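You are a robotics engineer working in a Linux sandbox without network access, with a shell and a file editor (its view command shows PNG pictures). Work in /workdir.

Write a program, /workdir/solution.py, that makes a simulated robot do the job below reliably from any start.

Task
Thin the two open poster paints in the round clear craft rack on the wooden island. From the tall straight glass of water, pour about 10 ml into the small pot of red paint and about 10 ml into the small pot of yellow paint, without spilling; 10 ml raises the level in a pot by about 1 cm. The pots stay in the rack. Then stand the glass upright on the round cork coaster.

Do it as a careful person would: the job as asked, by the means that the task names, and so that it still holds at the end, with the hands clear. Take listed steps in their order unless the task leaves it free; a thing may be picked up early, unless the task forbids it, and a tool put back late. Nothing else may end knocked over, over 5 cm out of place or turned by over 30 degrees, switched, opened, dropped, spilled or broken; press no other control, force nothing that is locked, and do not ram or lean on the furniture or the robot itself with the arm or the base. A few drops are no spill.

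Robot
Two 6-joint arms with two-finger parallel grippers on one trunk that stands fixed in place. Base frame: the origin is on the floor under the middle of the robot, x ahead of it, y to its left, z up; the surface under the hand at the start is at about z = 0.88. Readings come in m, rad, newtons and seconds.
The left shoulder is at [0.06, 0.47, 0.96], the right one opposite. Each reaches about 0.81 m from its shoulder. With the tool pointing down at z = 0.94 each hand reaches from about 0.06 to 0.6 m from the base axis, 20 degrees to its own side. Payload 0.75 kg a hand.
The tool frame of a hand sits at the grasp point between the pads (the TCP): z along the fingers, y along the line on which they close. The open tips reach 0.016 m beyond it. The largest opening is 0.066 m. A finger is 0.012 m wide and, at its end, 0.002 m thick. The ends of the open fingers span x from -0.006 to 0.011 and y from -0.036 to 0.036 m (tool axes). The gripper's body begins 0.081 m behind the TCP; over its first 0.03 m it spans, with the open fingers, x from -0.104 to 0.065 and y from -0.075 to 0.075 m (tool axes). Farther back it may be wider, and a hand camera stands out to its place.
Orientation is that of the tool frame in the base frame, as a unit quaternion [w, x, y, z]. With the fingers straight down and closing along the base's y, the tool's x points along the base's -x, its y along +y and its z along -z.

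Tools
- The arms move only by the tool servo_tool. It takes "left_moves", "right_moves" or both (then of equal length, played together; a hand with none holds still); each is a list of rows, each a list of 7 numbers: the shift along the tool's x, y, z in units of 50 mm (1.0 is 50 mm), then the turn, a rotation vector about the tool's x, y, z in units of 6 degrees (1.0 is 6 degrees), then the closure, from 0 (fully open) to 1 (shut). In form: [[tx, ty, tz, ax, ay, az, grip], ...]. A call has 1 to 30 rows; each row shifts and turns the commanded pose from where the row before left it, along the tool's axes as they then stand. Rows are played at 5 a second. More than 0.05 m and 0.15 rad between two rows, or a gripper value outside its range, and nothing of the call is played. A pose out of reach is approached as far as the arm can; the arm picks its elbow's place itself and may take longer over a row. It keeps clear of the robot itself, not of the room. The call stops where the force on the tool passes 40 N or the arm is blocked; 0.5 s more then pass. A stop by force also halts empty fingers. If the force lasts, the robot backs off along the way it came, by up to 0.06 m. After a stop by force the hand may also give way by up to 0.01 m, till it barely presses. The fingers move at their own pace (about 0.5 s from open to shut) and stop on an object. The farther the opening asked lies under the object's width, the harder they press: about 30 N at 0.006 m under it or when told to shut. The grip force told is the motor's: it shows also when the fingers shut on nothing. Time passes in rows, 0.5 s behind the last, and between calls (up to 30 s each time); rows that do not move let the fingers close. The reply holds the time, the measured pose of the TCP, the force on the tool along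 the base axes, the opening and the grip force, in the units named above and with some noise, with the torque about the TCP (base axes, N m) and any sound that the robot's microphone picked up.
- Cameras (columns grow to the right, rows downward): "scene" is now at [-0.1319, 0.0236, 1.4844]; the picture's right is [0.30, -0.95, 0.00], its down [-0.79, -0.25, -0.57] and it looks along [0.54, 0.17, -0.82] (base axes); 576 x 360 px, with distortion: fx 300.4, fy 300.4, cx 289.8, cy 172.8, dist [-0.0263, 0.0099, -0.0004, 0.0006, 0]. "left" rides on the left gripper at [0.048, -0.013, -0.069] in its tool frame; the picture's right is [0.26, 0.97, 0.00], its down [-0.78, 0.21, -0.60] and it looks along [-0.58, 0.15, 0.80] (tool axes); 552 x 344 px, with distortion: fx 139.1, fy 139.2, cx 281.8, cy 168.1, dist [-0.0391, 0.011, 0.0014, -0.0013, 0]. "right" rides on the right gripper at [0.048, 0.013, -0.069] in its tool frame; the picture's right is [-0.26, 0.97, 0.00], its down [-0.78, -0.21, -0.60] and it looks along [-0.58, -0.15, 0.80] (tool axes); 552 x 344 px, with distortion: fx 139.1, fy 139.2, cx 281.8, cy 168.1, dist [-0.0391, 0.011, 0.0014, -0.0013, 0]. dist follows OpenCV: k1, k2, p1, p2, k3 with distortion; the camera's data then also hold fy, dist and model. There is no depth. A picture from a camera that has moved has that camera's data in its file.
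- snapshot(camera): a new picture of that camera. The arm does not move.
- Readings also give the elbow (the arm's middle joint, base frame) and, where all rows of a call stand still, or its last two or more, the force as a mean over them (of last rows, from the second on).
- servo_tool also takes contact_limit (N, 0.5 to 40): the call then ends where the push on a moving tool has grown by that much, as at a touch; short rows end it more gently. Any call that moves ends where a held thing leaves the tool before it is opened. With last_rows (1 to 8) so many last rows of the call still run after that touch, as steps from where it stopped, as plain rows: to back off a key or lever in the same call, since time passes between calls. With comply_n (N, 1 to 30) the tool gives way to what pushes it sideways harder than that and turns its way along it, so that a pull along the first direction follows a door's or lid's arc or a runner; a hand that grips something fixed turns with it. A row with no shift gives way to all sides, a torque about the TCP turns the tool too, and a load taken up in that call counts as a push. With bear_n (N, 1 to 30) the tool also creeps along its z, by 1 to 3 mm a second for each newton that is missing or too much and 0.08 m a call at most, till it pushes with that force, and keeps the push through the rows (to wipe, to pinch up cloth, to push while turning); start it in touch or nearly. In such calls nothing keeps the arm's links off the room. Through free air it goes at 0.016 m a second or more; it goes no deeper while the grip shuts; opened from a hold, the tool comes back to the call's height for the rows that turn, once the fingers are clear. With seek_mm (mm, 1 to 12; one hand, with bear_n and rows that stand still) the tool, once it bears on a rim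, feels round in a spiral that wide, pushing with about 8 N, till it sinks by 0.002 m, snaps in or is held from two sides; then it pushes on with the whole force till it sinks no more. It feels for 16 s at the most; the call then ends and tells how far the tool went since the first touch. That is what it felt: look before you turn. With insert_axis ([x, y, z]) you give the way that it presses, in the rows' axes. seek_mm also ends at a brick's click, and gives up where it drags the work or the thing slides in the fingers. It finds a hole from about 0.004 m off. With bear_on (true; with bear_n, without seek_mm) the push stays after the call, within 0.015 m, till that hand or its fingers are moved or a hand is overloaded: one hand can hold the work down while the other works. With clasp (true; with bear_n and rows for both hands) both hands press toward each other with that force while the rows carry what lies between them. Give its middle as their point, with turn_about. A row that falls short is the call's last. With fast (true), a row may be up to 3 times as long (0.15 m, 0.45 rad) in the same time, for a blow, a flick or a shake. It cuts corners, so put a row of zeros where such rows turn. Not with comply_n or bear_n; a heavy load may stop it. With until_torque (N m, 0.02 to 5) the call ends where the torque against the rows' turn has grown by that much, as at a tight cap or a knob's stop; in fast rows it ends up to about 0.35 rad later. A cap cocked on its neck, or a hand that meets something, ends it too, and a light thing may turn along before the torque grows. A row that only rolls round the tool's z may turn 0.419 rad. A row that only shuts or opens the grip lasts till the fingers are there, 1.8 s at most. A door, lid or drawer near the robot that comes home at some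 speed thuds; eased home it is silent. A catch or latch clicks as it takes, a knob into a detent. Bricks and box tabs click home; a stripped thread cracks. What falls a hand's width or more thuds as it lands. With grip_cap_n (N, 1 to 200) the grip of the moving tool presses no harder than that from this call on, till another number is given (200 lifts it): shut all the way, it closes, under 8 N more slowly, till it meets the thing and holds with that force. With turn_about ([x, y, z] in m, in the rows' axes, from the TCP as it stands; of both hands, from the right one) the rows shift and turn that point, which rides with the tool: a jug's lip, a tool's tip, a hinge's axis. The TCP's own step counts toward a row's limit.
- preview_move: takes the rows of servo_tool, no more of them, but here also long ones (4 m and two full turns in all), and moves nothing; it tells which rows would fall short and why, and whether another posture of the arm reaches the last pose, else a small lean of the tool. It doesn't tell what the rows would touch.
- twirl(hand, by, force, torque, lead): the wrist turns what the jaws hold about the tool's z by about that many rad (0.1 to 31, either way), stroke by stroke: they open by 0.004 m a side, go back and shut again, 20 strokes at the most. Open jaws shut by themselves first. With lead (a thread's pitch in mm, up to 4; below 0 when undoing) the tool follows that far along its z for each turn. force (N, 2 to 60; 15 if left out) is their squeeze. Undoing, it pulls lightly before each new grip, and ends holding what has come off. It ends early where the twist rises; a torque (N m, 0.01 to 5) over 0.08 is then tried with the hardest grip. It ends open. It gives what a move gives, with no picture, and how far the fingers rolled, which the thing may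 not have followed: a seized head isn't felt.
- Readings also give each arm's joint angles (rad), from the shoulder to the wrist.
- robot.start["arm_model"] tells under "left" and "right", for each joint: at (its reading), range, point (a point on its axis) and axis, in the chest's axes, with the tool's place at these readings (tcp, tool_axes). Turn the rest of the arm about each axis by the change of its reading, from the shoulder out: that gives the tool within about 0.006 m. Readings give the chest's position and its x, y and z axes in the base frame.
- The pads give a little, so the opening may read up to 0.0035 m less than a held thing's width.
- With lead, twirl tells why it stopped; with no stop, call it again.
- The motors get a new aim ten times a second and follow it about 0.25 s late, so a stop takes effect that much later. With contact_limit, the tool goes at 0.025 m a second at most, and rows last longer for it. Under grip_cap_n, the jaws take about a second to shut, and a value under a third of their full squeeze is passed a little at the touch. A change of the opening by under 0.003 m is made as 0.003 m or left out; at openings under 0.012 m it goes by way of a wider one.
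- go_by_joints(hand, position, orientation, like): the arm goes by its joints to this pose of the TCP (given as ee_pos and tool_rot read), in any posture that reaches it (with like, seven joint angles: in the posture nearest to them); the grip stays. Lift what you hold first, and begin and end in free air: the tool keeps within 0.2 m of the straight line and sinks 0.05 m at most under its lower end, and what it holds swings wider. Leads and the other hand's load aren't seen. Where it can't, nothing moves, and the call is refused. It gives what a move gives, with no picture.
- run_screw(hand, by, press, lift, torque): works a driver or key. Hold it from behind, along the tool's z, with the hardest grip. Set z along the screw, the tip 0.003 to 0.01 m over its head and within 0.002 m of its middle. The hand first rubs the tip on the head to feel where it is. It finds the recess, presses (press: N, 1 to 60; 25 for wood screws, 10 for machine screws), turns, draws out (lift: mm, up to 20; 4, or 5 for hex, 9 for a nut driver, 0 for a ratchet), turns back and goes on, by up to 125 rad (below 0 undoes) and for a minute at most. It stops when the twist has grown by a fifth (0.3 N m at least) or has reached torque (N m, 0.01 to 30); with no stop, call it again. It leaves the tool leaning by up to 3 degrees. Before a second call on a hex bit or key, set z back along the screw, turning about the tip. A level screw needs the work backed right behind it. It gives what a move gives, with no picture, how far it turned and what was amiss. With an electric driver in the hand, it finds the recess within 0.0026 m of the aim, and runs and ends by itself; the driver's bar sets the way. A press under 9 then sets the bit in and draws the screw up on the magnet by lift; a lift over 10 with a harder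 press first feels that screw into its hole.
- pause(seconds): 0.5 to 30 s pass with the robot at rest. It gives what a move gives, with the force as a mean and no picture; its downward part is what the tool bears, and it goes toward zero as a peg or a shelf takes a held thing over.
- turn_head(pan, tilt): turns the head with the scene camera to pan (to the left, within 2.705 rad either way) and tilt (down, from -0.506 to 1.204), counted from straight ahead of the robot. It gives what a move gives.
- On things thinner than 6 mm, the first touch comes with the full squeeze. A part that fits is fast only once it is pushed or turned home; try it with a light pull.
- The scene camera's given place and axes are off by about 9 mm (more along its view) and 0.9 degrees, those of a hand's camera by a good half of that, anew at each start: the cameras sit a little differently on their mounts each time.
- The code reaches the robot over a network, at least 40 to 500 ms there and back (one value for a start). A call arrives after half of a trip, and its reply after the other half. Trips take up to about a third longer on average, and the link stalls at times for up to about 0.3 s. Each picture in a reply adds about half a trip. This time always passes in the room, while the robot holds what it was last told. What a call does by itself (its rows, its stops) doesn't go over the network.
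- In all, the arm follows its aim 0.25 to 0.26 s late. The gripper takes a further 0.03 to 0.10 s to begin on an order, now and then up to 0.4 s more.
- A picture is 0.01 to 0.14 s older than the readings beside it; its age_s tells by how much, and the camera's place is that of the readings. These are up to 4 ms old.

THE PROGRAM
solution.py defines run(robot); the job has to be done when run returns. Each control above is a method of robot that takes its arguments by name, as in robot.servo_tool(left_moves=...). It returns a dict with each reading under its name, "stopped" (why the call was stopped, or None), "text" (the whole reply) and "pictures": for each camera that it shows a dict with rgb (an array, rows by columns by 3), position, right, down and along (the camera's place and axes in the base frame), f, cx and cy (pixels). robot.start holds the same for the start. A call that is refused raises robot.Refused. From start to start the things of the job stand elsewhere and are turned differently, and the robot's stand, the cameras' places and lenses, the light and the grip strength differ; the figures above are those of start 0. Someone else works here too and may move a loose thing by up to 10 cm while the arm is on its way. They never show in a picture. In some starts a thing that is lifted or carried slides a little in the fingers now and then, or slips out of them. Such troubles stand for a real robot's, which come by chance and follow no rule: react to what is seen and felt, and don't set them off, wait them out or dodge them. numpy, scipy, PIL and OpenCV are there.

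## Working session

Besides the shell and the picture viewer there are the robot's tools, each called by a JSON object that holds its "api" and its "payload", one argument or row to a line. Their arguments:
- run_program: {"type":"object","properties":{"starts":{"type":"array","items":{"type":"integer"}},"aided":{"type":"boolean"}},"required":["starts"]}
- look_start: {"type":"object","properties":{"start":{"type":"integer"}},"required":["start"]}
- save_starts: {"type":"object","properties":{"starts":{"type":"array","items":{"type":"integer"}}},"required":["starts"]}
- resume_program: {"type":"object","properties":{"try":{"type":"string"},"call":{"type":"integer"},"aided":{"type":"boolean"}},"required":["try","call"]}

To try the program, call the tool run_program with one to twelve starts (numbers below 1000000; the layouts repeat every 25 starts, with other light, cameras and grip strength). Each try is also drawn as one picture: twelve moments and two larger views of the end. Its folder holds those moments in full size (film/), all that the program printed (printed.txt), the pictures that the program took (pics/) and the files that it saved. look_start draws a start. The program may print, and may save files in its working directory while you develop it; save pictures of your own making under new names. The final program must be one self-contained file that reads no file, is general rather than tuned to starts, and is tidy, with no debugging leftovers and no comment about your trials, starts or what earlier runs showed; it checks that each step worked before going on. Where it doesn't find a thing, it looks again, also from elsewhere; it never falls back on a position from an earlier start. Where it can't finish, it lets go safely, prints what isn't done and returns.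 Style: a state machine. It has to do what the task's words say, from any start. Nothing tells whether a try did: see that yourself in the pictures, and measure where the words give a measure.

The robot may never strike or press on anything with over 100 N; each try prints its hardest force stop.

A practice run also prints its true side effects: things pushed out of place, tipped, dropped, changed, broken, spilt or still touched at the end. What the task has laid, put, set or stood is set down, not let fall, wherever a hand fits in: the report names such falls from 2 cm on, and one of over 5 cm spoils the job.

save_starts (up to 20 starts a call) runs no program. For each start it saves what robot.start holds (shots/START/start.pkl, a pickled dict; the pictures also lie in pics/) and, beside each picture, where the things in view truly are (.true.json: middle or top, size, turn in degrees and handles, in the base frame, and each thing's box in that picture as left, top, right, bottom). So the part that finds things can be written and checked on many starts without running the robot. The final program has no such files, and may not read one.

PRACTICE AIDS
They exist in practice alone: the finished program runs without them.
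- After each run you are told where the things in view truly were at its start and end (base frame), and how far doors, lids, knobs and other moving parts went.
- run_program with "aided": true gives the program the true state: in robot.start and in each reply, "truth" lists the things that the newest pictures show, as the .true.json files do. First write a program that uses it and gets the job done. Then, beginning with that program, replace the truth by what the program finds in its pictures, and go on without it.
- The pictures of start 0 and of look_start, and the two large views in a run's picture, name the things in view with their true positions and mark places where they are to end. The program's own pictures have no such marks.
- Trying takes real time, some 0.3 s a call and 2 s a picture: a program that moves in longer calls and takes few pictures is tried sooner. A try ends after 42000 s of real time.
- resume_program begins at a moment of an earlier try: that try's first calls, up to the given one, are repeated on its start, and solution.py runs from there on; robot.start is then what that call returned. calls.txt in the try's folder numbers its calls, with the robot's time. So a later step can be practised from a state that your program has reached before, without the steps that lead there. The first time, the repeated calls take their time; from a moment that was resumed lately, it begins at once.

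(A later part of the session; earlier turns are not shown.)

View /workdir/dev/s.png

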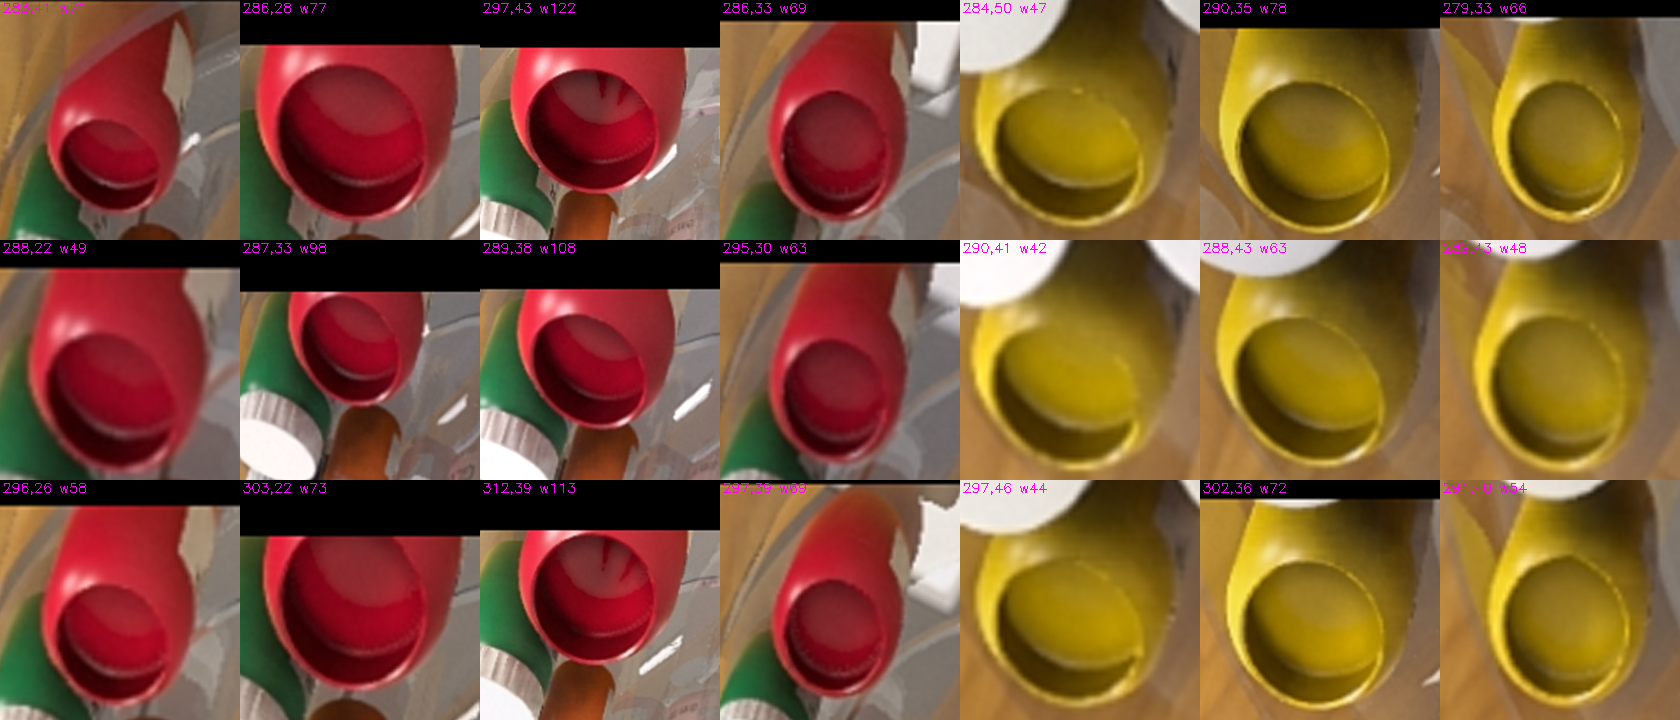

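```bash
cd /workdir && ls -la . dev runs && cat dev/lib0.py
```

```text
.:
total 40
drwxr-xr-x  7 agent agent  4096 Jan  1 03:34 .
drwxr-xr-x 22 root  root   4096 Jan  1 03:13 ..
drwxr-xr-x  2 agent agent  4096 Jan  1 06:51 dev
drwxr-xr-x  2 agent agent  4096 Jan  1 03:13 pics
drwxr-xr-x 17 agent agent  4096 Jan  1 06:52 runs
drwxr-xr-x 27 agent agent  4096 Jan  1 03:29 shots
-rw-r--r--  1 agent agent 11748 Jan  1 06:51 solution.py
drwxr-xr-x  3 agent agent  4096 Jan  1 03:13 start0

dev:
total 12232
drwxr-xr-x 2 agent agent    4096 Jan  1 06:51 .
drwxr-xr-x 7 agent agent    4096 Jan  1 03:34 ..
-rw-r--r-- 1 agent agent     504 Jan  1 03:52 crop.py
-rw-r--r-- 1 agent agent    1214 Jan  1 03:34 e1.py
-rw-r--r-- 1 agent agent     654 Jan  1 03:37 e2.py
-rw-r--r-- 1 agent agent     581 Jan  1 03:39 e3.py
-rw-r--r-- 1 agent agent    1800 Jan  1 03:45 e4.py
-rw-r--r-- 1 agent agent     884 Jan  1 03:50 e5.py
-rw-r--r-- 1 agent agent     879 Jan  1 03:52 e6.py
-rw-r--r-- 1 agent agent    1411 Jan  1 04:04 e7.py
-rw-r--r-- 1 agent agent     966 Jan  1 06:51 e8.py
-rw-r--r-- 1 agent agent    1353 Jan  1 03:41 fing.py
-rw-r--r-- 1 agent agent    2852 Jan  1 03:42 fing2.py
-rw-r--r-- 1 agent agent    2536 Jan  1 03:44 gl1.py
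-rw-r--r-- 1 agent agent    4769 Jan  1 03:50 lib0.py
-rw-r--r-- 1 agent agent 2754321 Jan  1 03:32 m0.png
-rw-r--r-- 1 agent agent 2920489 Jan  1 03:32 m1.png
-rw-r--r-- 1 agent agent 2184932 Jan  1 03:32 m2.png
-rw-r--r-- 1 agent agent     927 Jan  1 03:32 mont.py
-rw-r--r-- 1 agent agent    1508 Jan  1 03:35 ov.py
-rw-r--r-- 1 agent agent 1380557 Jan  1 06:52 s.png
-rw-r--r-- 1 agent agent 1451272 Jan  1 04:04 s1.png
-rw-r--r-- 1 agent agent     599 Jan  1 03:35 sheet.py
-rw-r--r-- 1 agent agent    6013 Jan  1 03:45 vis0.py
-rw-r--r-- 1 agent agent 1726363 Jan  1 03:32 z.png
-rw-r--r-- 1 agent agent     865 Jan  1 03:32 zoom.py

runs:
total 68
drwxr-xr-x 17 agent agent 4096 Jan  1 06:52 .
drwxr-xr-x  7 agent agent 4096 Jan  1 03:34 ..
drwxr-xr-x  4 agent agent 4096 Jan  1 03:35 003_start4
drwxr-xr-x  4 agent agent 4096 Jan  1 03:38 004_start9
drwxr-xr-x  4 agent agent 4096 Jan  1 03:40 005_start14
drwxr-xr-x  4 agent agent 4096 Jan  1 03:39 005_start17
drwxr-xr-x  4 agent agent 4096 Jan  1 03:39 005_start3
drwxr-xr-x  4 agent agent 4096 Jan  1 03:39 005_start4
drwxr-xr-x  4 agent agent 4096 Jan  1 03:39 005_start6
drwxr-xr-x  4 agent agent 4096 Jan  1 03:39 005_start9
drwxr-xr-x  4 agent agent 4096 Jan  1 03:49 006_start9
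drwxr-xr-x  4 agent agent 4096 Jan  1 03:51 007_start9
drwxr-xr-x  4 agent agent 4096 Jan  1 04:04 008_start9
drwxr-xr-x  4 agent agent 4096 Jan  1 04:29 009_start9
drwxr-xr-x  4 agent agent 4096 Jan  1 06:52 010_start14
drwxr-xr-x  4 agent agent 4096 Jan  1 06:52 010_start16
drwxr-xr-x  4 agent agent 4096 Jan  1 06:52 010_start9
import numpy as np, cv2, pickle, time
from scipy.spatial.transform import Rotation as Rot
np.set_printoptions(precision=4, suppress=True, linewidth=160)
def unit(v):
    v=np.asarray(v,float); return v/np.linalg.norm(v)
def rotv(v): return Rot.from_rotvec(v).as_matrix()
def logr(R): return Rot.from_matrix(R).as_rotvec()
def qmat(q): return Rot.from_quat([q[1],q[2],q[3],q[0]]).as_matrix()
def matq(R):
    q=Rot.from_matrix(R).as_quat(); return [float(q[3]),float(q[0]),float(q[1]),float(q[2])]
def tool_R(az,pitch,roll=0.0):
    """tool z at azimuth az, pitched down by pitch (deg); roll 0 has the camera below"""
    a,p=np.radians([az,pitch])
    z=np.array([np.cos(a)*np.cos(p),np.sin(a)*np.cos(p),-np.sin(p)])
    y=np.array([-np.sin(a),np.cos(a),0]); x=np.cross(y,z)
    return np.column_stack([x,y,z])@rotv([0,0,np.radians(roll)])
def proj(p,X):
    d=np.asarray(X,float)-p['position']
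    zc=d@p['along']; x=d@p['right']/zc; y=d@p['down']/zc
    k1,k2,p1,p2,_=p['dist']; r2=x*x+y*y; s=1+k1*r2+k2*r2*r2
    return np.stack([p['cx']+p['f']*(x*s+2*p1*x*y+p2*(r2+2*x*x)),p['cy']+p['fy']*(y*s+p1*(r2+2*y*y)+2*p2*x*y)],-1)
class Rig:
    def __init__(s,robot):
        s.r=robot; s.last=robot.start; s.log=[]
        s.cmd={h:s.pose(h) for h in('left','right')}
        s.grip={'left':0.0,'right':0.0}
    def pose(s,h): return np.array(s.last[h+'_ee_pos']),qmat(s.last[h+'_tool_rot'])
    def note(s,rep,tag):
        s.last=rep; s.log.append((tag,rep,{h:(c[0].copy(),c[1].copy()) for h,c in s.cmd.items()})); return rep
    def go(s,h,p,R,grip=None,step=0.03,turn=0.12,hold=0,tag='go',**kw):
        p=np.array(p,float); p0,R0=s.cmd[h]; w=logr(R0.T@R)
        if grip is not None: s.grip[h]=grip
        n=int(max(1,np.ceil(np.linalg.norm(p-p0)/step),np.ceil(np.linalg.norm(w)/turn)))
        rows=[]; Rc=R0
        for i in range(n):
            rows.append([*(Rc.T@(p-p0)/n/0.05),*(w/n/np.radians(6)),s.grip[h]]); Rc=Rc@rotv(w/n)
        rows+=[[0,0,0,0,0,0,s.grip[h]]]*hold
        s.cmd[h]=(p,R)
        for i in range(0,len(rows),30):
            rep=s.note(s.r.servo_tool(**{h+'_moves':[[float(v) for v in r] for r in rows[i:i+30]]},**kw),tag)
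        pm,Rm=s.pose(h)
        say(tag,h,'t',rep['t'],'stop',rep['stopped'],'dp',(pm-p)*1000,'dr',np.degrees(logr(Rm@R.T)),'q',rep[h+'_joint angles'],'F',rep[h+'_ft_force'],'gap',rep[h+'_finger_gap'],rep[h+'_gripper_force'],'pics',list(rep.get('pictures',{})))
        return rep
    def snap(s,c,tag='snap'):
        rep=s.r.snapshot(camera=c); s.log.append((tag,rep,dict(s.cmd))); return rep['pictures'][c]
    def save(s): pickle.dump(s.log,open('log.pkl','wb'))
SIDE={'right':1.0,'left':-1.0}
LO=np.array([-3.05,-1.81,0.035,-3.05,-1.83,-3.05]); HI=np.array([3.05,1.22,3.10,3.05,2.19,3.05])
UPPER,BEND,FORE,HAND=0.3058,0.1958,0.3,0.1997
def Rz(a): c,s=np.cos(a),np.sin(a); return np.array([[c,-s,0],[s,c,0],[0,0,1.]])
def Ry(a): c,s=np.cos(a),np.sin(a); return np.array([[c,0,s],[0,1.,0],[-s,0,c]])
def shoulder(h): return np.array([0.06,-0.47*SIDE[h],0.96])
def fk(h,q,full=False):
    s=SIDE[h]; B=Rz(s*q[0]); e=shoulder(h)+UPPER*(B@Ry(q[1]+BEND))[:,2]
    F=B@Ry(q[1]+q[2]); w=e+FORE*F[:,2]; R=F@Rz(s*q[3])@Ry(q[4])@Rz(s*q[5]); p=w+HAND*R[:,2]
    return (p,R,e,w) if full else (p,R)
def ik(h,p,R):
    s=SIDE[h]; v=p-HAND*R[:,2]-shoulder(h); d=np.linalg.norm(v)
    c=(d*d-UPPER**2-FORE**2)/(2*UPPER*FORE)
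    if abs(c)>1: return []
    g=np.arccos(c); az=np.arctan2(v[1],v[0])
    q2=np.arctan2(np.hypot(v[0],v[1]),v[2])-np.arctan2(FORE*np.sin(g),UPPER+FORE*np.cos(g))-BEND; q3=g+BEND
    M=(Rz(az)@Ry(q2+q3)).T@R; out=[]
    for sg in(1,-1):
        q5=sg*np.arccos(np.clip(M[2,2],-1,1)); q4=np.arctan2(sg*M[1,2],sg*M[0,2]); q6=np.arctan2(sg*M[2,1],-sg*M[2,0])
        q=np.array([s*az,q2,q3,s*q4,q5,s*q6])
        if (q>LO).all() and (q<HI).all(): out.append(q)
    return out
def q6of(rep,h): return np.delete(np.array(rep[h+'_joint angles']),2)
def goj(g,h,p,R,like=None,tag='goj'):
    sols=ik(h,np.array(p,float),R); ref=q6of(g.last,h) if like is None else like
    q=min(sols,key=lambda q:np.abs(q-ref).sum())
    g.cmd[h]=(np.array(p,float),R)
    rep=g.note(g.r.go_by_joints(hand=h,position=[float(v) for v in p],orientation=matq(R),like=[float(v) for v in np.insert(q,2,0)]),tag)
    pm,Rm=g.pose(h)
    say(tag,h,'t',rep['t'],'stop',rep['stopped'],'dp',(pm-p)*1000,'dr',np.degrees(logr(Rm@R.T)),'q',rep[h+'_joint angles'],'want',q)
    return rep
def say(*a):
    with open('say.txt','a') as f: print(*a,file=f)
def settle(g,h,p,R,n=6,tol=0.0015,**kw):
    p=np.array(p,float)
    for i in range(n):
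        t,Rm=g.pose(h); e=p-t; w=logr(R@Rm.T)
        if i and np.linalg.norm(e)<tol and np.linalg.norm(w)<0.006: break
        pc,Rc=g.cmd[h]; g.go(h,pc+e,rotv(w)@Rc,step=0.01,turn=0.04,**kw)
```

```bash
cd /workdir && cat dev/vis0.py && cat dev/e4.py && cat dev/e7.py && cat dev/e8.py
```

```text
from scipy.optimize import least_squares
class View:
    """A picture with its camera; the rows of R are the picture's right, down and along."""
    def __init__(s,pic,position=None,R=None):
        s.pic=pic; s.rgb=pic['rgb']
        s.p=np.array(pic['position'] if position is None else position,float)
        s.R=np.array([pic['right'],pic['down'],pic['along']],float) if R is None else R
    def moved(s,shift,turn=(0,0,0)):
        return View(s.pic,s.p+shift,s.R@rotv(turn).T)
    def project(s,X):
        d=(np.asarray(X,float)-s.p)@s.R.T; z=np.maximum(d[...,2],1e-3)
        x,y=np.clip(d[...,0]/z,-2.5,2.5),np.clip(d[...,1]/z,-2.5,2.5)
        k1,k2,p1,p2=s.pic['dist'][:4]; r2=x*x+y*y; k=1+k1*r2+k2*r2*r2
        return np.stack([s.pic['cx']+s.pic['f']*(x*k+2*p1*x*y+p2*(r2+2*x*x)),s.pic['cy']+s.pic['fy']*(y*k+p1*(r2+2*y*y)+2*p2*x*y)],-1)
    def rays(s,uv):
        K=np.array([[s.pic['f'],0,s.pic['cx']],[0,s.pic['fy'],s.pic['cy']],[0,0,1.]])
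        uv=np.asarray(uv,float); n=cv2.undistortPoints(uv.reshape(-1,1,2),K,np.array(s.pic['dist'],float)).reshape(-1,2)
        d=np.c_[n,np.ones(len(n))]@s.R
        return (d/np.linalg.norm(d,axis=1,keepdims=True)).reshape(uv.shape[:-1]+(3,))
    def on_level(s,uv,z):
        d=s.rays(uv); return s.p+d*((z-s.p[2])/d[...,2:])
def sample(img,uv):
    from scipy.ndimage import map_coordinates
    uv=np.asarray(uv)
    if img.ndim==3: return np.stack([sample(img[...,c],uv) for c in range(img.shape[2])],-1)
    return map_coordinates(img,[uv[...,1],uv[...,0]],order=1,mode='nearest')
def normals(view,X,T):
    uv=view.project(X); t=view.project(X+1e-4*T)-uv
    t/=np.linalg.norm(t,axis=-1,keepdims=True)+1e-12
    return uv,np.stack([t[...,1],-t[...,0]],-1)
def peak(prof,offs):
    i=np.clip(prof.argmax(1),1,len(offs)-2); k=np.arange(len(prof))
    a,b,c=prof[k,i-1],prof[k,i],prof[k,i+1]
    return offs[i]+(offs[1]-offs[0])*np.clip(0.5*(a-c)/np.minimum(a-2*b+c,-1e-9),-1,1),b
def finger_outline():
    X=[];T=[]
    for sg in(1,-1):
        m=np.array([1,sg,1])*1e-3
        C,A,B,B2,D=(m*v for v in([-22.65,38.8,-45],[-0.95,33,16.75],[8.65,33,16.75],[8.65,35.85,16.75],[16.3,50.75,-20]))
        for a,b,n,lo,hi in((C,A,24,0,0.96),(A,B,6,0.3,0.7),(B2,D,12,0.1,1)):
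            X.append(a+np.linspace(lo,hi,n)[:,None]*(b-a)); T.append(np.tile(sg*unit(b-a),(n,1)))
    return np.vstack(X),np.vstack(T)
def mount(pic,h):
    s=SIDE[h]; al=unit([-0.5774,-0.1535*s,0.802]); ri=unit([-0.2567*s,0.9665,0]); ri=unit(ri-(ri@al)*al)
    v=View(pic,np.array([0.048,0.013*s,-0.069]),np.array([ri,np.cross(al,ri),al]))
    lin=cv2.GaussianBlur(v.rgb.astype(np.float32).max(2),(0,0),0.7); g=np.log(lin+20); X,T=finger_outline()
    S=np.stack(np.meshgrid(*[np.arange(-0.0144,0.0145,0.0012)]*3),-1).reshape(-1,3)
    uv,n=normals(v,X[None,::2]-S[:,None],T[None,::2])
    sc=np.clip(sample(g,uv+2.5*n)-sample(g,uv-2.5*n),-0.6,0.6).mean(1)
    e=np.r_[S[sc.argmax()]*1e3,0,0,0]
    for w in(5,3,2):
        uv,n=normals(v.moved(e[:3]*1e-3,e[3:]*1e-2),X,T); offs=np.linspace(-w,w,17); pts=uv[:,None]+offs[None,:,None]*n[:,None]
        o,st=peak(sample(lin,pts+0.7*n[:,None])-sample(lin,pts-0.7*n[:,None]),offs); tg=uv+o[:,None]*n
        e=least_squares(lambda e:np.r_[((v.moved(e[:3]*1e-3,e[3:]*1e-2).project(X)-tg)*n).sum(1)*(st>12)/0.3,e[:3]/5,e[3:]/0.6],e,loss='soft_l1').x
    m=v.moved(e[:3]*1e-3,e[3:]*1e-2); return m.p,m.R
def hand_view(pic,mnt,t,R): return View(pic,t+R@mnt[0],mnt[1]@R.T)
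def cyl_frame(view,B,a):
    d=B-view.p; d=d-(d@a)*a; D=np.linalg.norm(d); n=d/D; return n,np.cross(a,n),D
def side_pts(view,B,a,r,hs,sg):
    n,l,D=cyl_frame(view,B,a); s=min(r/D,0.99)
    return B+np.outer(hs,a)+r*(-s*n+sg*np.sqrt(1-s*s)*l)
def ring_pts(view,B,a,r,h,ang):
    n,l,D=cyl_frame(view,B,a); c,s=np.cos(ang)[:,None],np.sin(ang)[:,None]
    return B+h*a+r*(-c*n+s*l),s*n+c*l
def search(score,x0,sigma,n=1500,rounds=9,keep=12,seed=0):
    """Annealed random search from several seeds; score takes a batch of rows."""
    rng=np.random.default_rng(seed); sigma=np.asarray(sigma,float)
    S=x0+rng.normal(size=(2*n,len(x0)))*sigma; S[0]=x0; sc=score(S,0)
    top=np.argsort(sc)[-keep:]; S=S[top]
    for k in range(1,rounds):
        C=S[:,None]+rng.normal(size=(keep,n//keep,len(x0)))*sigma*0.4*0.65**(k-1); C[:,0]=S
        sc=score(C.reshape(-1,len(x0)),k).reshape(keep,-1); S=C[np.arange(keep),sc.argmax(1)]; sc=sc.max(1)
    return S[sc.argmax()],sc.max()
def units(v): return v/np.linalg.norm(v,axis=-1,keepdims=True)
def glass_contour(v,S,r=0.031):
    B=S[:,None,:3]; a=units(np.c_[S[:,3:5],np.ones(len(S))])[:,None]
    d=B-v.p; d=d-(d*a).sum(-1,keepdims=True)*a; D=np.linalg.norm(d,axis=-1,keepdims=True); n=d/D; l=np.cross(a,n); s=np.minimum(r/D,0.99)
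    X=[];T=[]; hs=np.linspace(0.012,0.14,20)[None,:,None]
    for sg in(1,-1):
        X.append(B+hs*a+r*(-s*n+sg*np.sqrt(1-s*s)*l)); T.append(a+0*hs)
    ang=np.linspace(-1.3,1.3,12)[None,:,None]
    for h,rr in((0.15,r),(0.008,r-0.002)):
        X.append(B+h*a+rr*(-np.cos(ang)*n+np.sin(ang)*l)); T.append(np.sin(ang)*n+np.cos(ang)*l)
    return np.concatenate(X,1),np.concatenate(T,1)
def fit_glass(v,x0,sigma):
    f=cv2.GaussianBlur(v.rgb.astype(np.float32),(0,0),0.7)
    def score(S,k):
        w=1.5 if k<2 else 1.0
        uv,n=normals(v,*glass_contour(v,S)); tt=n[...,::-1]*[1,-1]
        d=np.abs(sample(f,uv+w*n)-sample(f,uv-w*n)).max(-1); e=np.abs(sample(f,uv+w*tt)-sample(f,uv-w*tt)).max(-1)
        return np.tanh((d-e)/8).mean(1)
    return search(score,x0,sigma,n=720)
def pour_pose(lip,phi,tilt,beta,side,Rg,tg):
    """tool pose for a glass whose frame (x = approach direction, z = axis, origin at the foot) is Rg,tg in the tool"""
    phi,tilt,beta=np.radians([phi,tilt,beta]); u=np.array([np.cos(phi),np.sin(phi),0]); w=np.array([0,0,1.]); s=np.cross(w,u)
    a=np.sin(tilt)*u+np.cos(tilt)*w; m=-np.cos(tilt)*u+np.sin(tilt)*w
    n=side*np.cos(beta)*s-np.sin(beta)*m
    G=np.column_stack([n,np.cross(a,n),a]); foot=lip+0.031*m-0.15*a
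    R=G@Rg.T; return foot-R@tg,R
def truth(rep,name): 
    return [t for t in rep['truth'] if t['name']==name]
def run(robot):
    g=Rig(robot); h='right'
    G=np.array(truth(robot.start,'tall glass')[0]['centre']); G[2]=0.88
    pots=np.array([t['centre'] for t in truth(robot.start,'poster paint pot')]); Y=pots[pots[:,1].argmin()]+[0,0,0.024]
    v=G-shoulder('right'); az=np.degrees(np.arctan2(v[1],v[0]))+25
    n=np.array([np.cos(np.radians(az)),np.sin(np.radians(az)),0]); R=tool_R(az,15)
    goj(g,h,G-0.09*n+[0,0,0.2],tool_R(az,45))
    goj(g,h,G-0.08*n+[0,0,0.085],R); pic=g.snap(h); mnt=mount(pic,h)
    x=np.r_[G,0,0]; sig=[0.008,0.008,0.006,0.05,0.05]
    for back in(0.05,0.035,0.035,0.03,-0.012):
        t,Rm=g.pose(h); x,sc=fit_glass(hand_view(pic,mnt,t,Rm),x,sig); sig=[0.003,0.003,0.003,0.015,0.015]
        a=unit([x[3],x[4],1]); P=x[:3]+0.08*a; nn=unit(Rm[:,2]-(Rm[:,2]@a)*a)
        say('fit',x,sc,Rm.T@(P-t)*1e3)
        Rc=g.cmd[h][1]; roll=np.arcsin(a@Rm[:,1])
        g.go(h,g.cmd[h][0]+(P-back*nn-t),Rc@rotv([0,0,-roll]),step=0.008); pic=g.snap(h)
    t,Rm=g.pose(h); x,sc=fit_glass(hand_view(pic,mnt,t,Rm),x,sig); say('fit',x,sc)
    g.go(h,*g.cmd[h],grip=1.0,hold=3); g.snap(h)
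    t,Rm=g.pose(h); a=unit([x[3],x[4],1]); nn=unit(Rm[:,2]-(Rm[:,2]@a)*a)
    Rg=Rm.T@np.column_stack([nn,np.cross(a,nn),a]); tg=Rm.T@(x[:3]-t); say('Rg',repr(Rg),repr(tg))
    g.go(h,g.cmd[h][0]+[0,0,0.1],g.cmd[h][1],step=0.02); g.snap(h)
    for tilt,dz,back in((20,0.16,0.08),(55,0.07,0.02),(68,0.04,0.005)):
        goj(g,h,*pour_pose(Y+[-back,0,dz],5,tilt,20,1,Rg,tg))
        for c in(h,'scene'): g.snap(c)
        say(truth(g.log[-1][1],'tall glass'))
    goj(g,'left',Y+[-0.03,0.12,0.17],tool_R(-70,70)); g.snap('left')
    goj(g,'left',Y+[0.0,0.06,0.12],tool_R(-70,80)); g.snap('left'); g.snap('scene')
    g.save()
def truth(rep,name): 
    return [t for t in rep['truth'] if t['name']==name]
Rg=np.array([[-0.2619, -0.0155, -0.965 ],[-0.0041,  0.9999, -0.015 ],[ 0.9651, -0.    , -0.2619]]); tg=np.array([0.083 , 0.0015, 0.0108])
Rg=Rot.from_matrix(Rg).as_matrix()
def run(robot):
    g=Rig(robot); h='right'; g.grip[h]=1.0
    Y=np.array([0.35,-0.03,0.944])
    R=rotv([np.radians(-10),0,0])@tool_R(180,90)
    goj(g,'left',Y+[-0.06,0.15,0.2],R)
    g.go('left',*g.cmd['left'],grip=0.9,hold=2)
    goj(g,'left',Y+[-0.035,0.05,0.085],R)
    goj(g,h,*pour_pose(Y+[0.0,0.012,0.045],5,66,20,1,Rg,tg))
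    for tilt in(69,72,74,76,77,78,79,80,81,82):
        p,R=pour_pose(Y+[0.0,0.007,0.018+max(0,74-tilt)*0.002],5,tilt,20,1,Rg,tg)
        if tilt<77: settle(g,h,p,R,n=3)
        else: g.go(h,g.cmd[h][0]+p-pp,g.cmd[h][1]@Rp.T@R,turn=0.005)
        pp,Rp=p,R
        g.snap('left'); say(tilt,g.last['t'],truth(g.log[-1][1],'tall glass'),[l for l in g.last['text'].split('\n') if not l.startswith(('left','chest','head','right'))])
        if tilt>=78: robot.pause(seconds=1.5); g.snap('left')
    p,R=pour_pose(Y+[0.0,0.007,0.035],5,68,20,1,Rg,tg); g.go(h,g.cmd[h][0]+p-pp,g.cmd[h][1]@Rp.T@R,turn=0.05); g.snap('left');pp,Rp=p,R
    p,R=pour_pose(Y+[-0.05,0.007,0.06],5,55,20,1,Rg,tg); g.go(h,g.cmd[h][0]+p-pp,g.cmd[h][1]@Rp.T@R,turn=0.05); g.snap('left')
    robot.pause(seconds=5); g.snap('left'); g.snap('scene')
    g.save()
def truth(rep,name): 
    return [t for t in rep['truth'] if t['name']==name]
def aim(h,P,az,elev,D,off=4):
    """tool pose whose camera sees P from azimuth az (direction of view) and elevation elev, near the top of the picture"""
    R=tool_R(az,elev-off); a,e=np.radians([az,elev]); d=np.array([np.cos(a)*np.cos(e),np.sin(a)*np.cos(e),-np.sin(e)])
    return P-D*d-R@np.array([0.048,0.013*SIDE[h],-0.069]),R
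def run(robot):
    g=Rig(robot); h='left'
    pots=np.array([t['centre'] for t in truth(robot.start,'poster paint pot')]); Y=pots[pots[:,1].argmin()]+[0,0,0.024]; Rd=pots[pots[:,1].argmax()]+[0,0,0.024]
    goj(g,'right',[0.3,-0.47,1.2],tool_R(0,90))
    g.snap(h); g.go(h,*g.cmd[h],grip=0.9,hold=2)
    goj(g,h,*aim(h,Rd,-90,55,0.26))
    for P,az,el,D in((Rd,-90,45,0.17),(Rd,-80,45,0.11),(Rd,-80,45,0.08),(Rd,-90,60,0.17),(Y,-90,45,0.17),(Y,-80,48,0.11),(Y,-80,60,0.17)):
        p,R=aim(h,P,az,el,D); goj(g,h,p+[0,0,0.008],R); g.snap(h)
    g.save()
```

View /workdir/start0/pics/000_scene.png

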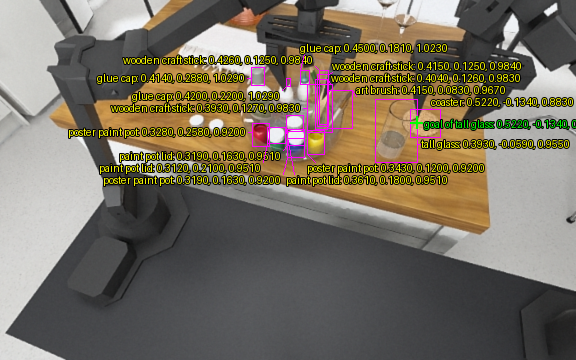

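```bash
cd /workdir && cat dev/crop.py dev/sheet.py dev/ov.py; ls runs/009_start9 runs/009_start9/pics runs/010_start9/pics; cat runs/009_start9/say.txt | cut -c1-330; cat shots/9/pics/000_scene.true.json | head -c 3000
```

```text
import sys,cv2,numpy as np
# crop.py cols scale x0 y0 x1 y1 files...
cols,sc=int(sys.argv[1]),float(sys.argv[2]); x0,y0,x1,y1=map(int,sys.argv[3:7]); ims=[]
for f in sys.argv[7:]:
    c=cv2.resize(cv2.imread(f)[y0:y1,x0:x1],None,fx=sc,fy=sc,interpolation=cv2.INTER_CUBIC)
    cv2.putText(c,f.split('/')[-1][:3],(3,14),0,0.5,(255,0,255),2); ims.append(c)
while len(ims)%cols: ims.append(np.zeros_like(ims[0]))
cv2.imwrite('dev/s.png',np.vstack([np.hstack(ims[i:i+cols]) for i in range(0,len(ims),cols)]))
import sys,glob,cv2,numpy as np
# sheet.py out cols scale files...
out,cols,sc=sys.argv[1],int(sys.argv[2]),float(sys.argv[3]); ims=[]
for f in sys.argv[4:]:
    im=cv2.imread(f); c=np.zeros((360,576,3),np.uint8); h,w=im.shape[:2]
    if h>360 or w>576: im=cv2.resize(im,(576,360)); h,w=360,576
    c[:h,:w]=im; c=cv2.resize(c,None,fx=sc,fy=sc,interpolation=cv2.INTER_CUBIC)
    cv2.putText(c,f.split('/')[-1][:-4],(5,18),0,0.55,(0,0,255),2); ims.append(c)
while len(ims)%cols: ims.append(np.zeros_like(ims[0]))
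cv2.imwrite(out,np.vstack([np.hstack(ims[i:i+cols]) for i in range(0,len(ims),cols)]))
import sys; sys.path.insert(0,'dev')
from lib0 import *
def circle(c,r,n=48,ax=None):
    a=np.linspace(0,2*np.pi,n,endpoint=False)
    return np.asarray(c)+r*np.stack([np.cos(a),np.sin(a),0*a],1)
def draw(im,p,X,col,sc,off=(0,0)):
    if ((X-p['position'])@p['along']).min()<0.01: return
    uv=(proj(p,X)+0.5-np.array(off))*sc-0.5
    cv2.polylines(im,[np.round(uv*16).astype(np.int32)],True,col,1,cv2.LINE_AA,4)
if __name__=='__main__':
    log=pickle.load(open(sys.argv[1]+'/log.pkl','rb'))
    ims=[]
    for tag,rep,cmd in log:
        for c,p in rep.get('pictures',{}).items():
            if c=='scene': continue
            print(c,p['position'],p['along'])
            x0,y0,x1,y1=150,40,430,260; sc=2
            im=cv2.resize(p['rgb'][y0:y1,x0:x1,::-1],None,fx=sc,fy=sc,interpolation=cv2.INTER_CUBIC)
            for t in rep['truth']:
                cc=t['centre']
                if t['name']=='paint pot lid': draw(im,p,circle([cc[0],cc[1],t['foot_top_z'][1]],0.0195),(255,0,0),sc,(x0,y0))
                if t['name']=='poster paint pot': draw(im,p,circle([cc[0],cc[1],0.944],0.016),(0,255,0),sc,(x0,y0))
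                if t['name']=='tall glass':
                    for z in t['foot_top_z']: draw(im,p,circle([cc[0],cc[1],z],0.032),(255,0,255),sc,(x0,y0))
                if t['name']=='coaster': draw(im,p,circle([cc[0],cc[1],0.886],0.05),(255,0,255),sc,(x0,y0))
            ims.append(im)
    ims=ims[:9]
    cv2.imwrite('dev/s.png',np.vstack([np.hstack(ims[i:i+3]) for i in (0,3,6)]))
runs/009_start9:
calls.txt
film
film.png
log.pkl
pics
printed.txt
say.txt
solution.py

runs/009_start9/pics:
040_left.json
040_left.png
045_left.json
045_left.png
049_left.json
049_left.png
054_left.json
054_left.png
056_left.json
056_left.png
058_left.json
058_left.png
061_left.json
061_left.png
063_left.json
063_left.png
065_left.json
065_left.png
068_left.json
068_left.png
070_left.json
070_left.png
072_left.json
072_left.png
075_left.json
075_left.png
077_left.json
077_left.png
079_left.json
079_left.png
082_left.json
082_left.png
084_left.json
084_left.png
087_left.json
087_left.png
088_scene.json
088_scene.png

runs/010_start9/pics:
000_left.json
000_left.png
000_right.json
000_right.png
000_scene.json
000_scene.png
002_left.json
002_left.png
007_left.json
007_left.png
009_left.json
009_left.png
011_left.json
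011_left.png
013_left.json
013_left.png
016_left.json
016_left.png
018_left.json
018_left.png
020_left.json
020_left.png
goj left t 26.0 stop None dp [-0.5  0.5 -5.9] dr [0.7106 0.3823 0.4265] q [0.942, 0.155, 0.0, 1.117, 0.101, 1.74, -2.169] want [ 0.9406  0.1556  1.0981  0.1041  1.7455 -2.1756]
go left t 27.5 stop None dp [-0.5 -0.1 -5.8] dr [ 0.7106  0.5706 -0.0499] q [0.941, 0.161, 0.0, 1.108, 0.105, 1.745, -2.175] F [-3.6, 4.1, -2.3] gap 0.0065 0.1 pics []
goj left t 28.6 stop None dp [-1.3  4.4 -7. ] dr [ 0.9389  0.9131 -0.0799] q [1.016, 0.466, 0.0, 1.044, 0.096, 1.506, -2.126] want [ 1.0202  0.4679  1.0202  0.0912  1.5046 -2.1207]
goj right t 29.4 stop None dp [  1.058   -0.5303 -20.5276] dr [-1.8629  0.806   0.4369] q [0.827, 0.279, 0.0, 1.934, 1.517, 0.833, -0.817] want [ 0.8302  0.2386  1.9329  1.5254  0.8327 -0.8077]
go right t 30.5 stop None dp [ -0.9433   0.0429 -28.2382] dr [-2.6649  1.0204  0.5116] q [0.82, 0.276, 0.0, 1.955, 1.546, 0.857, -0.817] F [10.9, 13.5, -9.9] gap 0.0566 29.8 pics []
go right t 31.3 stop None dp [ -1.8446  -0.8838 -30.2488] dr [-3.143   1.4893  0.2629] q [0.815, 0.264, 0.0, 1.957, 1.546, 0.864, -0.808] F [3.1, 6.2, -11.8] gap 0.0566 29.8 pics []
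go right t 32.0 stop None dp [ -2.2459  -2.1106 -30.7594] dr [-3.0171  1.3222  0.3074] q [0.812, 0.264, 0.0, 1.957, 1.553, 0.869, -0.826] F [1.2, 3.1, -11.4] gap 0.0566 30.3 pics []
69 32.0 [{'name': 'tall glass', 'centre': [0.264, -0.035, 0.975], 'size': [0.064, 0.062, 0.15], 'yaw': -89.0, 'tilt': 69, 'foot_top_z': [0.914, 1.036]}] ['t: 32.0']
go right t 33.1 stop None dp [ -1.9038  -2.151  -22.9499] dr [-2.2753  0.5442  0.092 ] q [0.808, 0.264, 0.0, 1.944, 1.552, 0.888, -0.78] F [-3.8, -2.4, -8.1] gap 0.0566 30.1 pics []
go right t 33.8 stop None dp [ -1.8616  -2.0915 -13.9404] dr [-1.4965  0.201  -0.062 ] q [0.806, 0.264, 0.0, 1.941, 1.548, 0.895, -0.77] F [-8.8, -6.7, -3.6] gap 0.0566 30.1 pics []
go right t 34.6 stop None dp [-2.1194 -2.032  -9.4309] dr [-1.0585 -0.4622  0.1077] q [0.806, 0.272, 0.0, 1.941, 1.545, 0.897, -0.78] F [-3.6, -2.1, 0.3] gap 0.0566 29.9 pics []
72 34.6 [{'name': 'tall glass', 'centre': [0.264, -0.034, 0.978], 'size': [0.064, 0.062, 0.15], 'yaw': -88.0, 'tilt': 71, 'foot_top_z': [0.92, 1.036]}] ['t: 34.6']
go right t 35.6 stop None dp [ -3.1911  -3.2911 -11.7345] dr [-1.3213 -0.1149  0.3984] q [0.799, 0.295, 0.0, 1.939, 1.541, 0.918, -0.745] F [-10.8, -9.3, -1.6] gap 0.0566 30.2 pics []
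go right t 36.4 stop None dp [ -2.8627  -3.3503 -11.7381] dr [-1.415   0.227   0.4914] q [0.799, 0.295, 0.0, 1.93, 1.539, 0.92, -0.738] F [-8.1, -9.0, -0.7] gap 0.0566 30.3 pics []
go right t 37.2 stop None dp [ -1.9343  -2.9094 -12.0417] dr [-1.6202  0.3595  0.4345] q [0.799, 0.295, 0.0, 1.93, 1.538, 0.915, -0.74] F [-4.2, -6.4, -2.0] gap 0.0566 30.1 pics []
74 37.2 [{'name': 'tall glass', 'centre': [0.266, -0.034, 0.973], 'size': [0.064, 0.062, 0.15], 'yaw': -88.0, 'tilt': 74, 'foot_top_z': [0.918, 1.028]}] ['t: 37.2']
go right t 38.0 stop None dp [ -2.3069  -2.4949 -13.7495] dr [-1.6425 -0.3361  0.3751] q [0.799, 0.295, 0.0, 1.929, 1.541, 0.923, -0.723] F [-7.8, -5.9, -2.8] gap 0.0566 30.4 pics []
go right t 38.8 stop None dp [ -3.0796  -2.1804 -14.6572] dr [-1.7899 -0.0734  0.0961] q [0.798, 0.295, 0.0, 1.929, 1.541, 0.927, -0.707] F [-7.8, -5.9, -3.2] gap 0.0566 29.6 pics []
go right t 39.5 stop None dp [ -3.7522  -2.4659 -14.8649] dr [-1.6233  0.1012  0.0095] q [0.796, 0.295, 0.0, 1.929, 1.541, 0.934, -0.71] F [-5.4, -2.9, -3.2] gap 0.0566 29.7 pics []
76 39.5 [{'name': 'tall glass', 'centre': [0.265, -0.034, 0.976], 'size': [0.064, 0.062, 0.15], 'yaw': -88.0, 'tilt': 76, 'foot_top_z': [0.923, 1.029]}] ['t: 39.5']
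go right t 41.0 stop None dp [ -3.1353  -2.3819 -13.5126] dr [-1.5132 -0.189   0.2161] q [0.792, 0.295, 0.0, 1.92, 1.532, 0.944, -0.693] F [-8.9, -6.3, -2.4] gap 0.0566 30.2 pics []
77 41.0 [{'name': 'tall glass', 'centre': [0.265, -0.034, 0.979], 'size': [0.064, 0.062, 0.15], 'yaw': -88.0, 'tilt': 77, 'foot_top_z': [0.927, 1.031]}] ['t: 41.0']
go right t 42.4 stop None dp [ -3.1401  -1.6998 -11.157 ] dr [-1.1513 -0.1948  0.2886] q [0.789, 0.297, 0.0, 1.909, 1.529, 0.958, -0.668] F [-11.8, -8.4, -2.6] gap 0.0566 29.2 pics []
78 42.4 [{'name': 'tall glass', 'centre': [0.266, -0.033, 0.983], 'size': [0.064, 0.062, 0.15], 'yaw': -87.0, 'tilt': 78, 'foot_top_z': [0.932, 1.034]}] ['t: 42.4']
go right t 46.0 stop None dp [ -2.3665  -2.5196 -12.2975] dr [-1.4584 -0.3582  0.1912] q [0.785, 0.297, 0.0, 1.906, 1.518, 0.965, -0.648] F [-8.7, -6.3, -1.0] gap 0.0566 30.3 pics []
79 46.0 [{'name': 'tall glass', 'centre': [0.267, -0.034, 0.983], 'size': [0.064, 0.062, 0.15], 'yaw': -87.0, 'tilt': 78, 'foot_top_z': [0.933, 1.033]}] ['t: 46.0']
go right t 49.6 stop None dp [ -1.9144  -1.8413 -11.4339] dr [-1.2871 -0.3391  0.1779] q [0.784, 0.3, 0.0, 1.897, 1.517, 0.976, -0.627] F [-5.2, -4.4, -0.4] gap 0.0566 30.1 pics []
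80 49.6 [{'name': 'tall glass', 'centre': [0.267, -0.034, 0.985], 'size': [0.064, 0.062, 0.15], 'yaw': -87.0, 'tilt': 79, 'foot_top_z': [0.936, 1.034]}] ['t: 49.6']
go right t 53.1 stop None dp [ -2.0838  -1.5649 -10.4657] dr [-1.2731 -0.3452  0.15  ] q [0.782, 0.302, 0.0, 1.89, 1.513, 0.984, -0.604] F [-5.4, -4.0, 0.0] gap 0.0566 30.4 pics []
81 53.1 [{'name': 'tall glass', 'centre': [0.267, -0.033, 0.988], 'size': [0.064, 0.062, 0.15], 'yaw': -87.0, 'tilt': 80, 'foot_top_z': [0.94, 1.036]}] ['t: 53.1']
go right t 56.7 stop None dp [ -1.9745  -2.0903 -10.8927] dr [-1.477   0.0029 -0.0326] q [0.778, 0.304, 0.0, 1.885, 1.508, 0.995, -0.579] F [-4.8, -6.1, -1.8] gap 0.0566 29.4 pics []
82 56.7 [{'name': 'tall glass', 'centre': [0.268, -0.034, 0.989], 'size': [0.064, 0.062, 0.15], 'yaw': -87.0, 'tilt': 82, 'foot_top_z': [0.943, 1.035]}] ['t: 56.7']
go right t 60.5 stop None dp [  0.6275  -0.3064 -25.5066] dr [-2.526   1.5603  0.5544] q [0.808, 0.29, 0.0, 1.929, 1.529, 0.878, -0.798] F [12.7, 11.2, -9.4] gap 0.0566 29.9 pics []
go right t 62.1 stop None dp [  1.0487  -1.1708 -24.2552] dr [-2.57    1.1464  0.4781] q [0.946, 0.141, 0.0, 2.094, 1.676, 0.674, -1.068] F [11.0, 11.5, -8.4] gap 0.0566 30.0 pics []
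{"time_s": 0.0, "things": [{"name": "tall glass", "centre": [0.483, -0.159, 0.955], "size": [0.064, 0.062, 0.15], "yaw": -110.0, "tilt": 0, "foot_top_z": [0.88, 1.03], "box": [290, 69, 316, 129]}, {"name": "poster paint pot", "centre": [0.335, 0.108, 0.92], "size": [0.041, 0.041, 0.047], "yaw": -90.0, "tilt": 0, "foot_top_z": [0.897, 0.944], "box": [190, 154, 212, 178]}, {"name": "poster paint pot", "centre": [0.35, -0.03, 0.92], "size": [0.041, 0.041, 0.047], "yaw": -90.0, "tilt": 0, "foot_top_z": [0.897, 0.944], "box": [250, 142, 268, 166]}, {"name": "coaster", "centre": [0.599, -0.369, 0.883], "size": [0.1, 0.1, 0.006], "yaw": 61.0, "tilt": 0, "foot_top_z": [0.88, 0.886], "box": [344, 77, 376, 98]}, {"name": "art brush", "centre": [0.422, -0.067, 0.967], "size": [0.01, 0.01, 0.146], "yaw": -90.0, "tilt": 18, "foot_top_z": [0.896, 1.038], "box": [261, 93, 279, 138]}, {"name": "wooden craft stick", "centre": [0.4, -0.023, 0.983], "size": [0.018, 0.002, 0.175], "yaw": -90.0, "tilt": 14, "foot_top_z": [0.895, 1.07], "box": [244, 90, 262, 146]}, {"name": "wooden craft stick", "centre": [0.411, -0.024, 0.983], "size": [0.018, 0.002, 0.175], "yaw": -90.0, "tilt": 11, "foot_top_z": [0.896, 1.071], "box": [247, 87, 260, 139]}, {"name": "wooden craft stick", "centre": [0.422, -0.025, 0.984], "size": [0.018, 0.002, 0.175], "yaw": -90.0, "tilt": 9, "foot_top_z": [0.896, 1.071], "box": [248, 84, 258, 138]}, {"name": "wooden craft stick", "centre": [0.433, -0.025, 0.984], "size": [0.018, 0.002, 0.175], "yaw": -90.0, "tilt": 7, "foot_top_z": [0.896, 1.072], "box": [248, 80, 256, 135]}, {"name": "paint pot lid", "centre": [0.35, 0.31, 0.886], "size": [0.039, 0.039, 0.013], "yaw": -90.0, "tilt": 0, "foot_top_z": [0.88, 0.893], "box": [110, 173, 130, 189]}, {"name": "paint pot lid", "centre":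 [0.326, 0.013, 0.951], "size": [0.039, 0.039, 0.013], "yaw": -90.0, "tilt": 0, "foot_top_z": [0.944, 0.957], "box": [231, 147, 249, 164]}, {"name": "paint pot lid", "centre": [0.367, 0.03, 0.951], "size": [0.039, 0.039, 0.013], "yaw": -90.0, "tilt": 0, "foot_top_z": [0.944, 0.957], "box": [224, 135, 241, 151]}, {"name": "poster paint pot", "centre": [0.326, 0.013, 0.92], "size": [0.041, 0.041, 0.047], "yaw": -90.0, "tilt": 0, "foot_top_z": [0.897, 0.944], "box": [232, 156, 252, 176]}, {"name": "glue cap", "centre": [0.457, 0.031, 1.023], "size": [0.022, 0.022, 0.028], "yaw": -90.0, "tilt": 0, "foot_top_z": [1.009, 1.037], "box": [221, 88, 231, 102]}, {"name": "green pencil", "centre": [0.467, -0.007, 0.971], "size": [0.007, 0.008, 0.156], "yaw": -90.0, "tilt": 21, "foot_top_z": [0.897, 1.045], "box": [227, 83, 258, 126]}, {"name": "paint pot lid", "centre": [0.35, 0.25, 0.886], "size": [0.039, 0.039, 0.013], "yaw": -90.0, "tilt": 0, "foot_top_z": [0.88, 0.893], "box": [136, 169, 155, 186]}]}
```

```bash
cd /workdir && python3 dev/crop.py 6 2.2 200 20 330 170 runs/009_start9/pics/0*_left.png && cp dev/s.png dev/s1.png && python3 dev/sheet.py dev/s.png 3 0.9 runs/010_start9/pics/0{07,09,11,13,16,18}_left.png
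```

```text
(no output)
```

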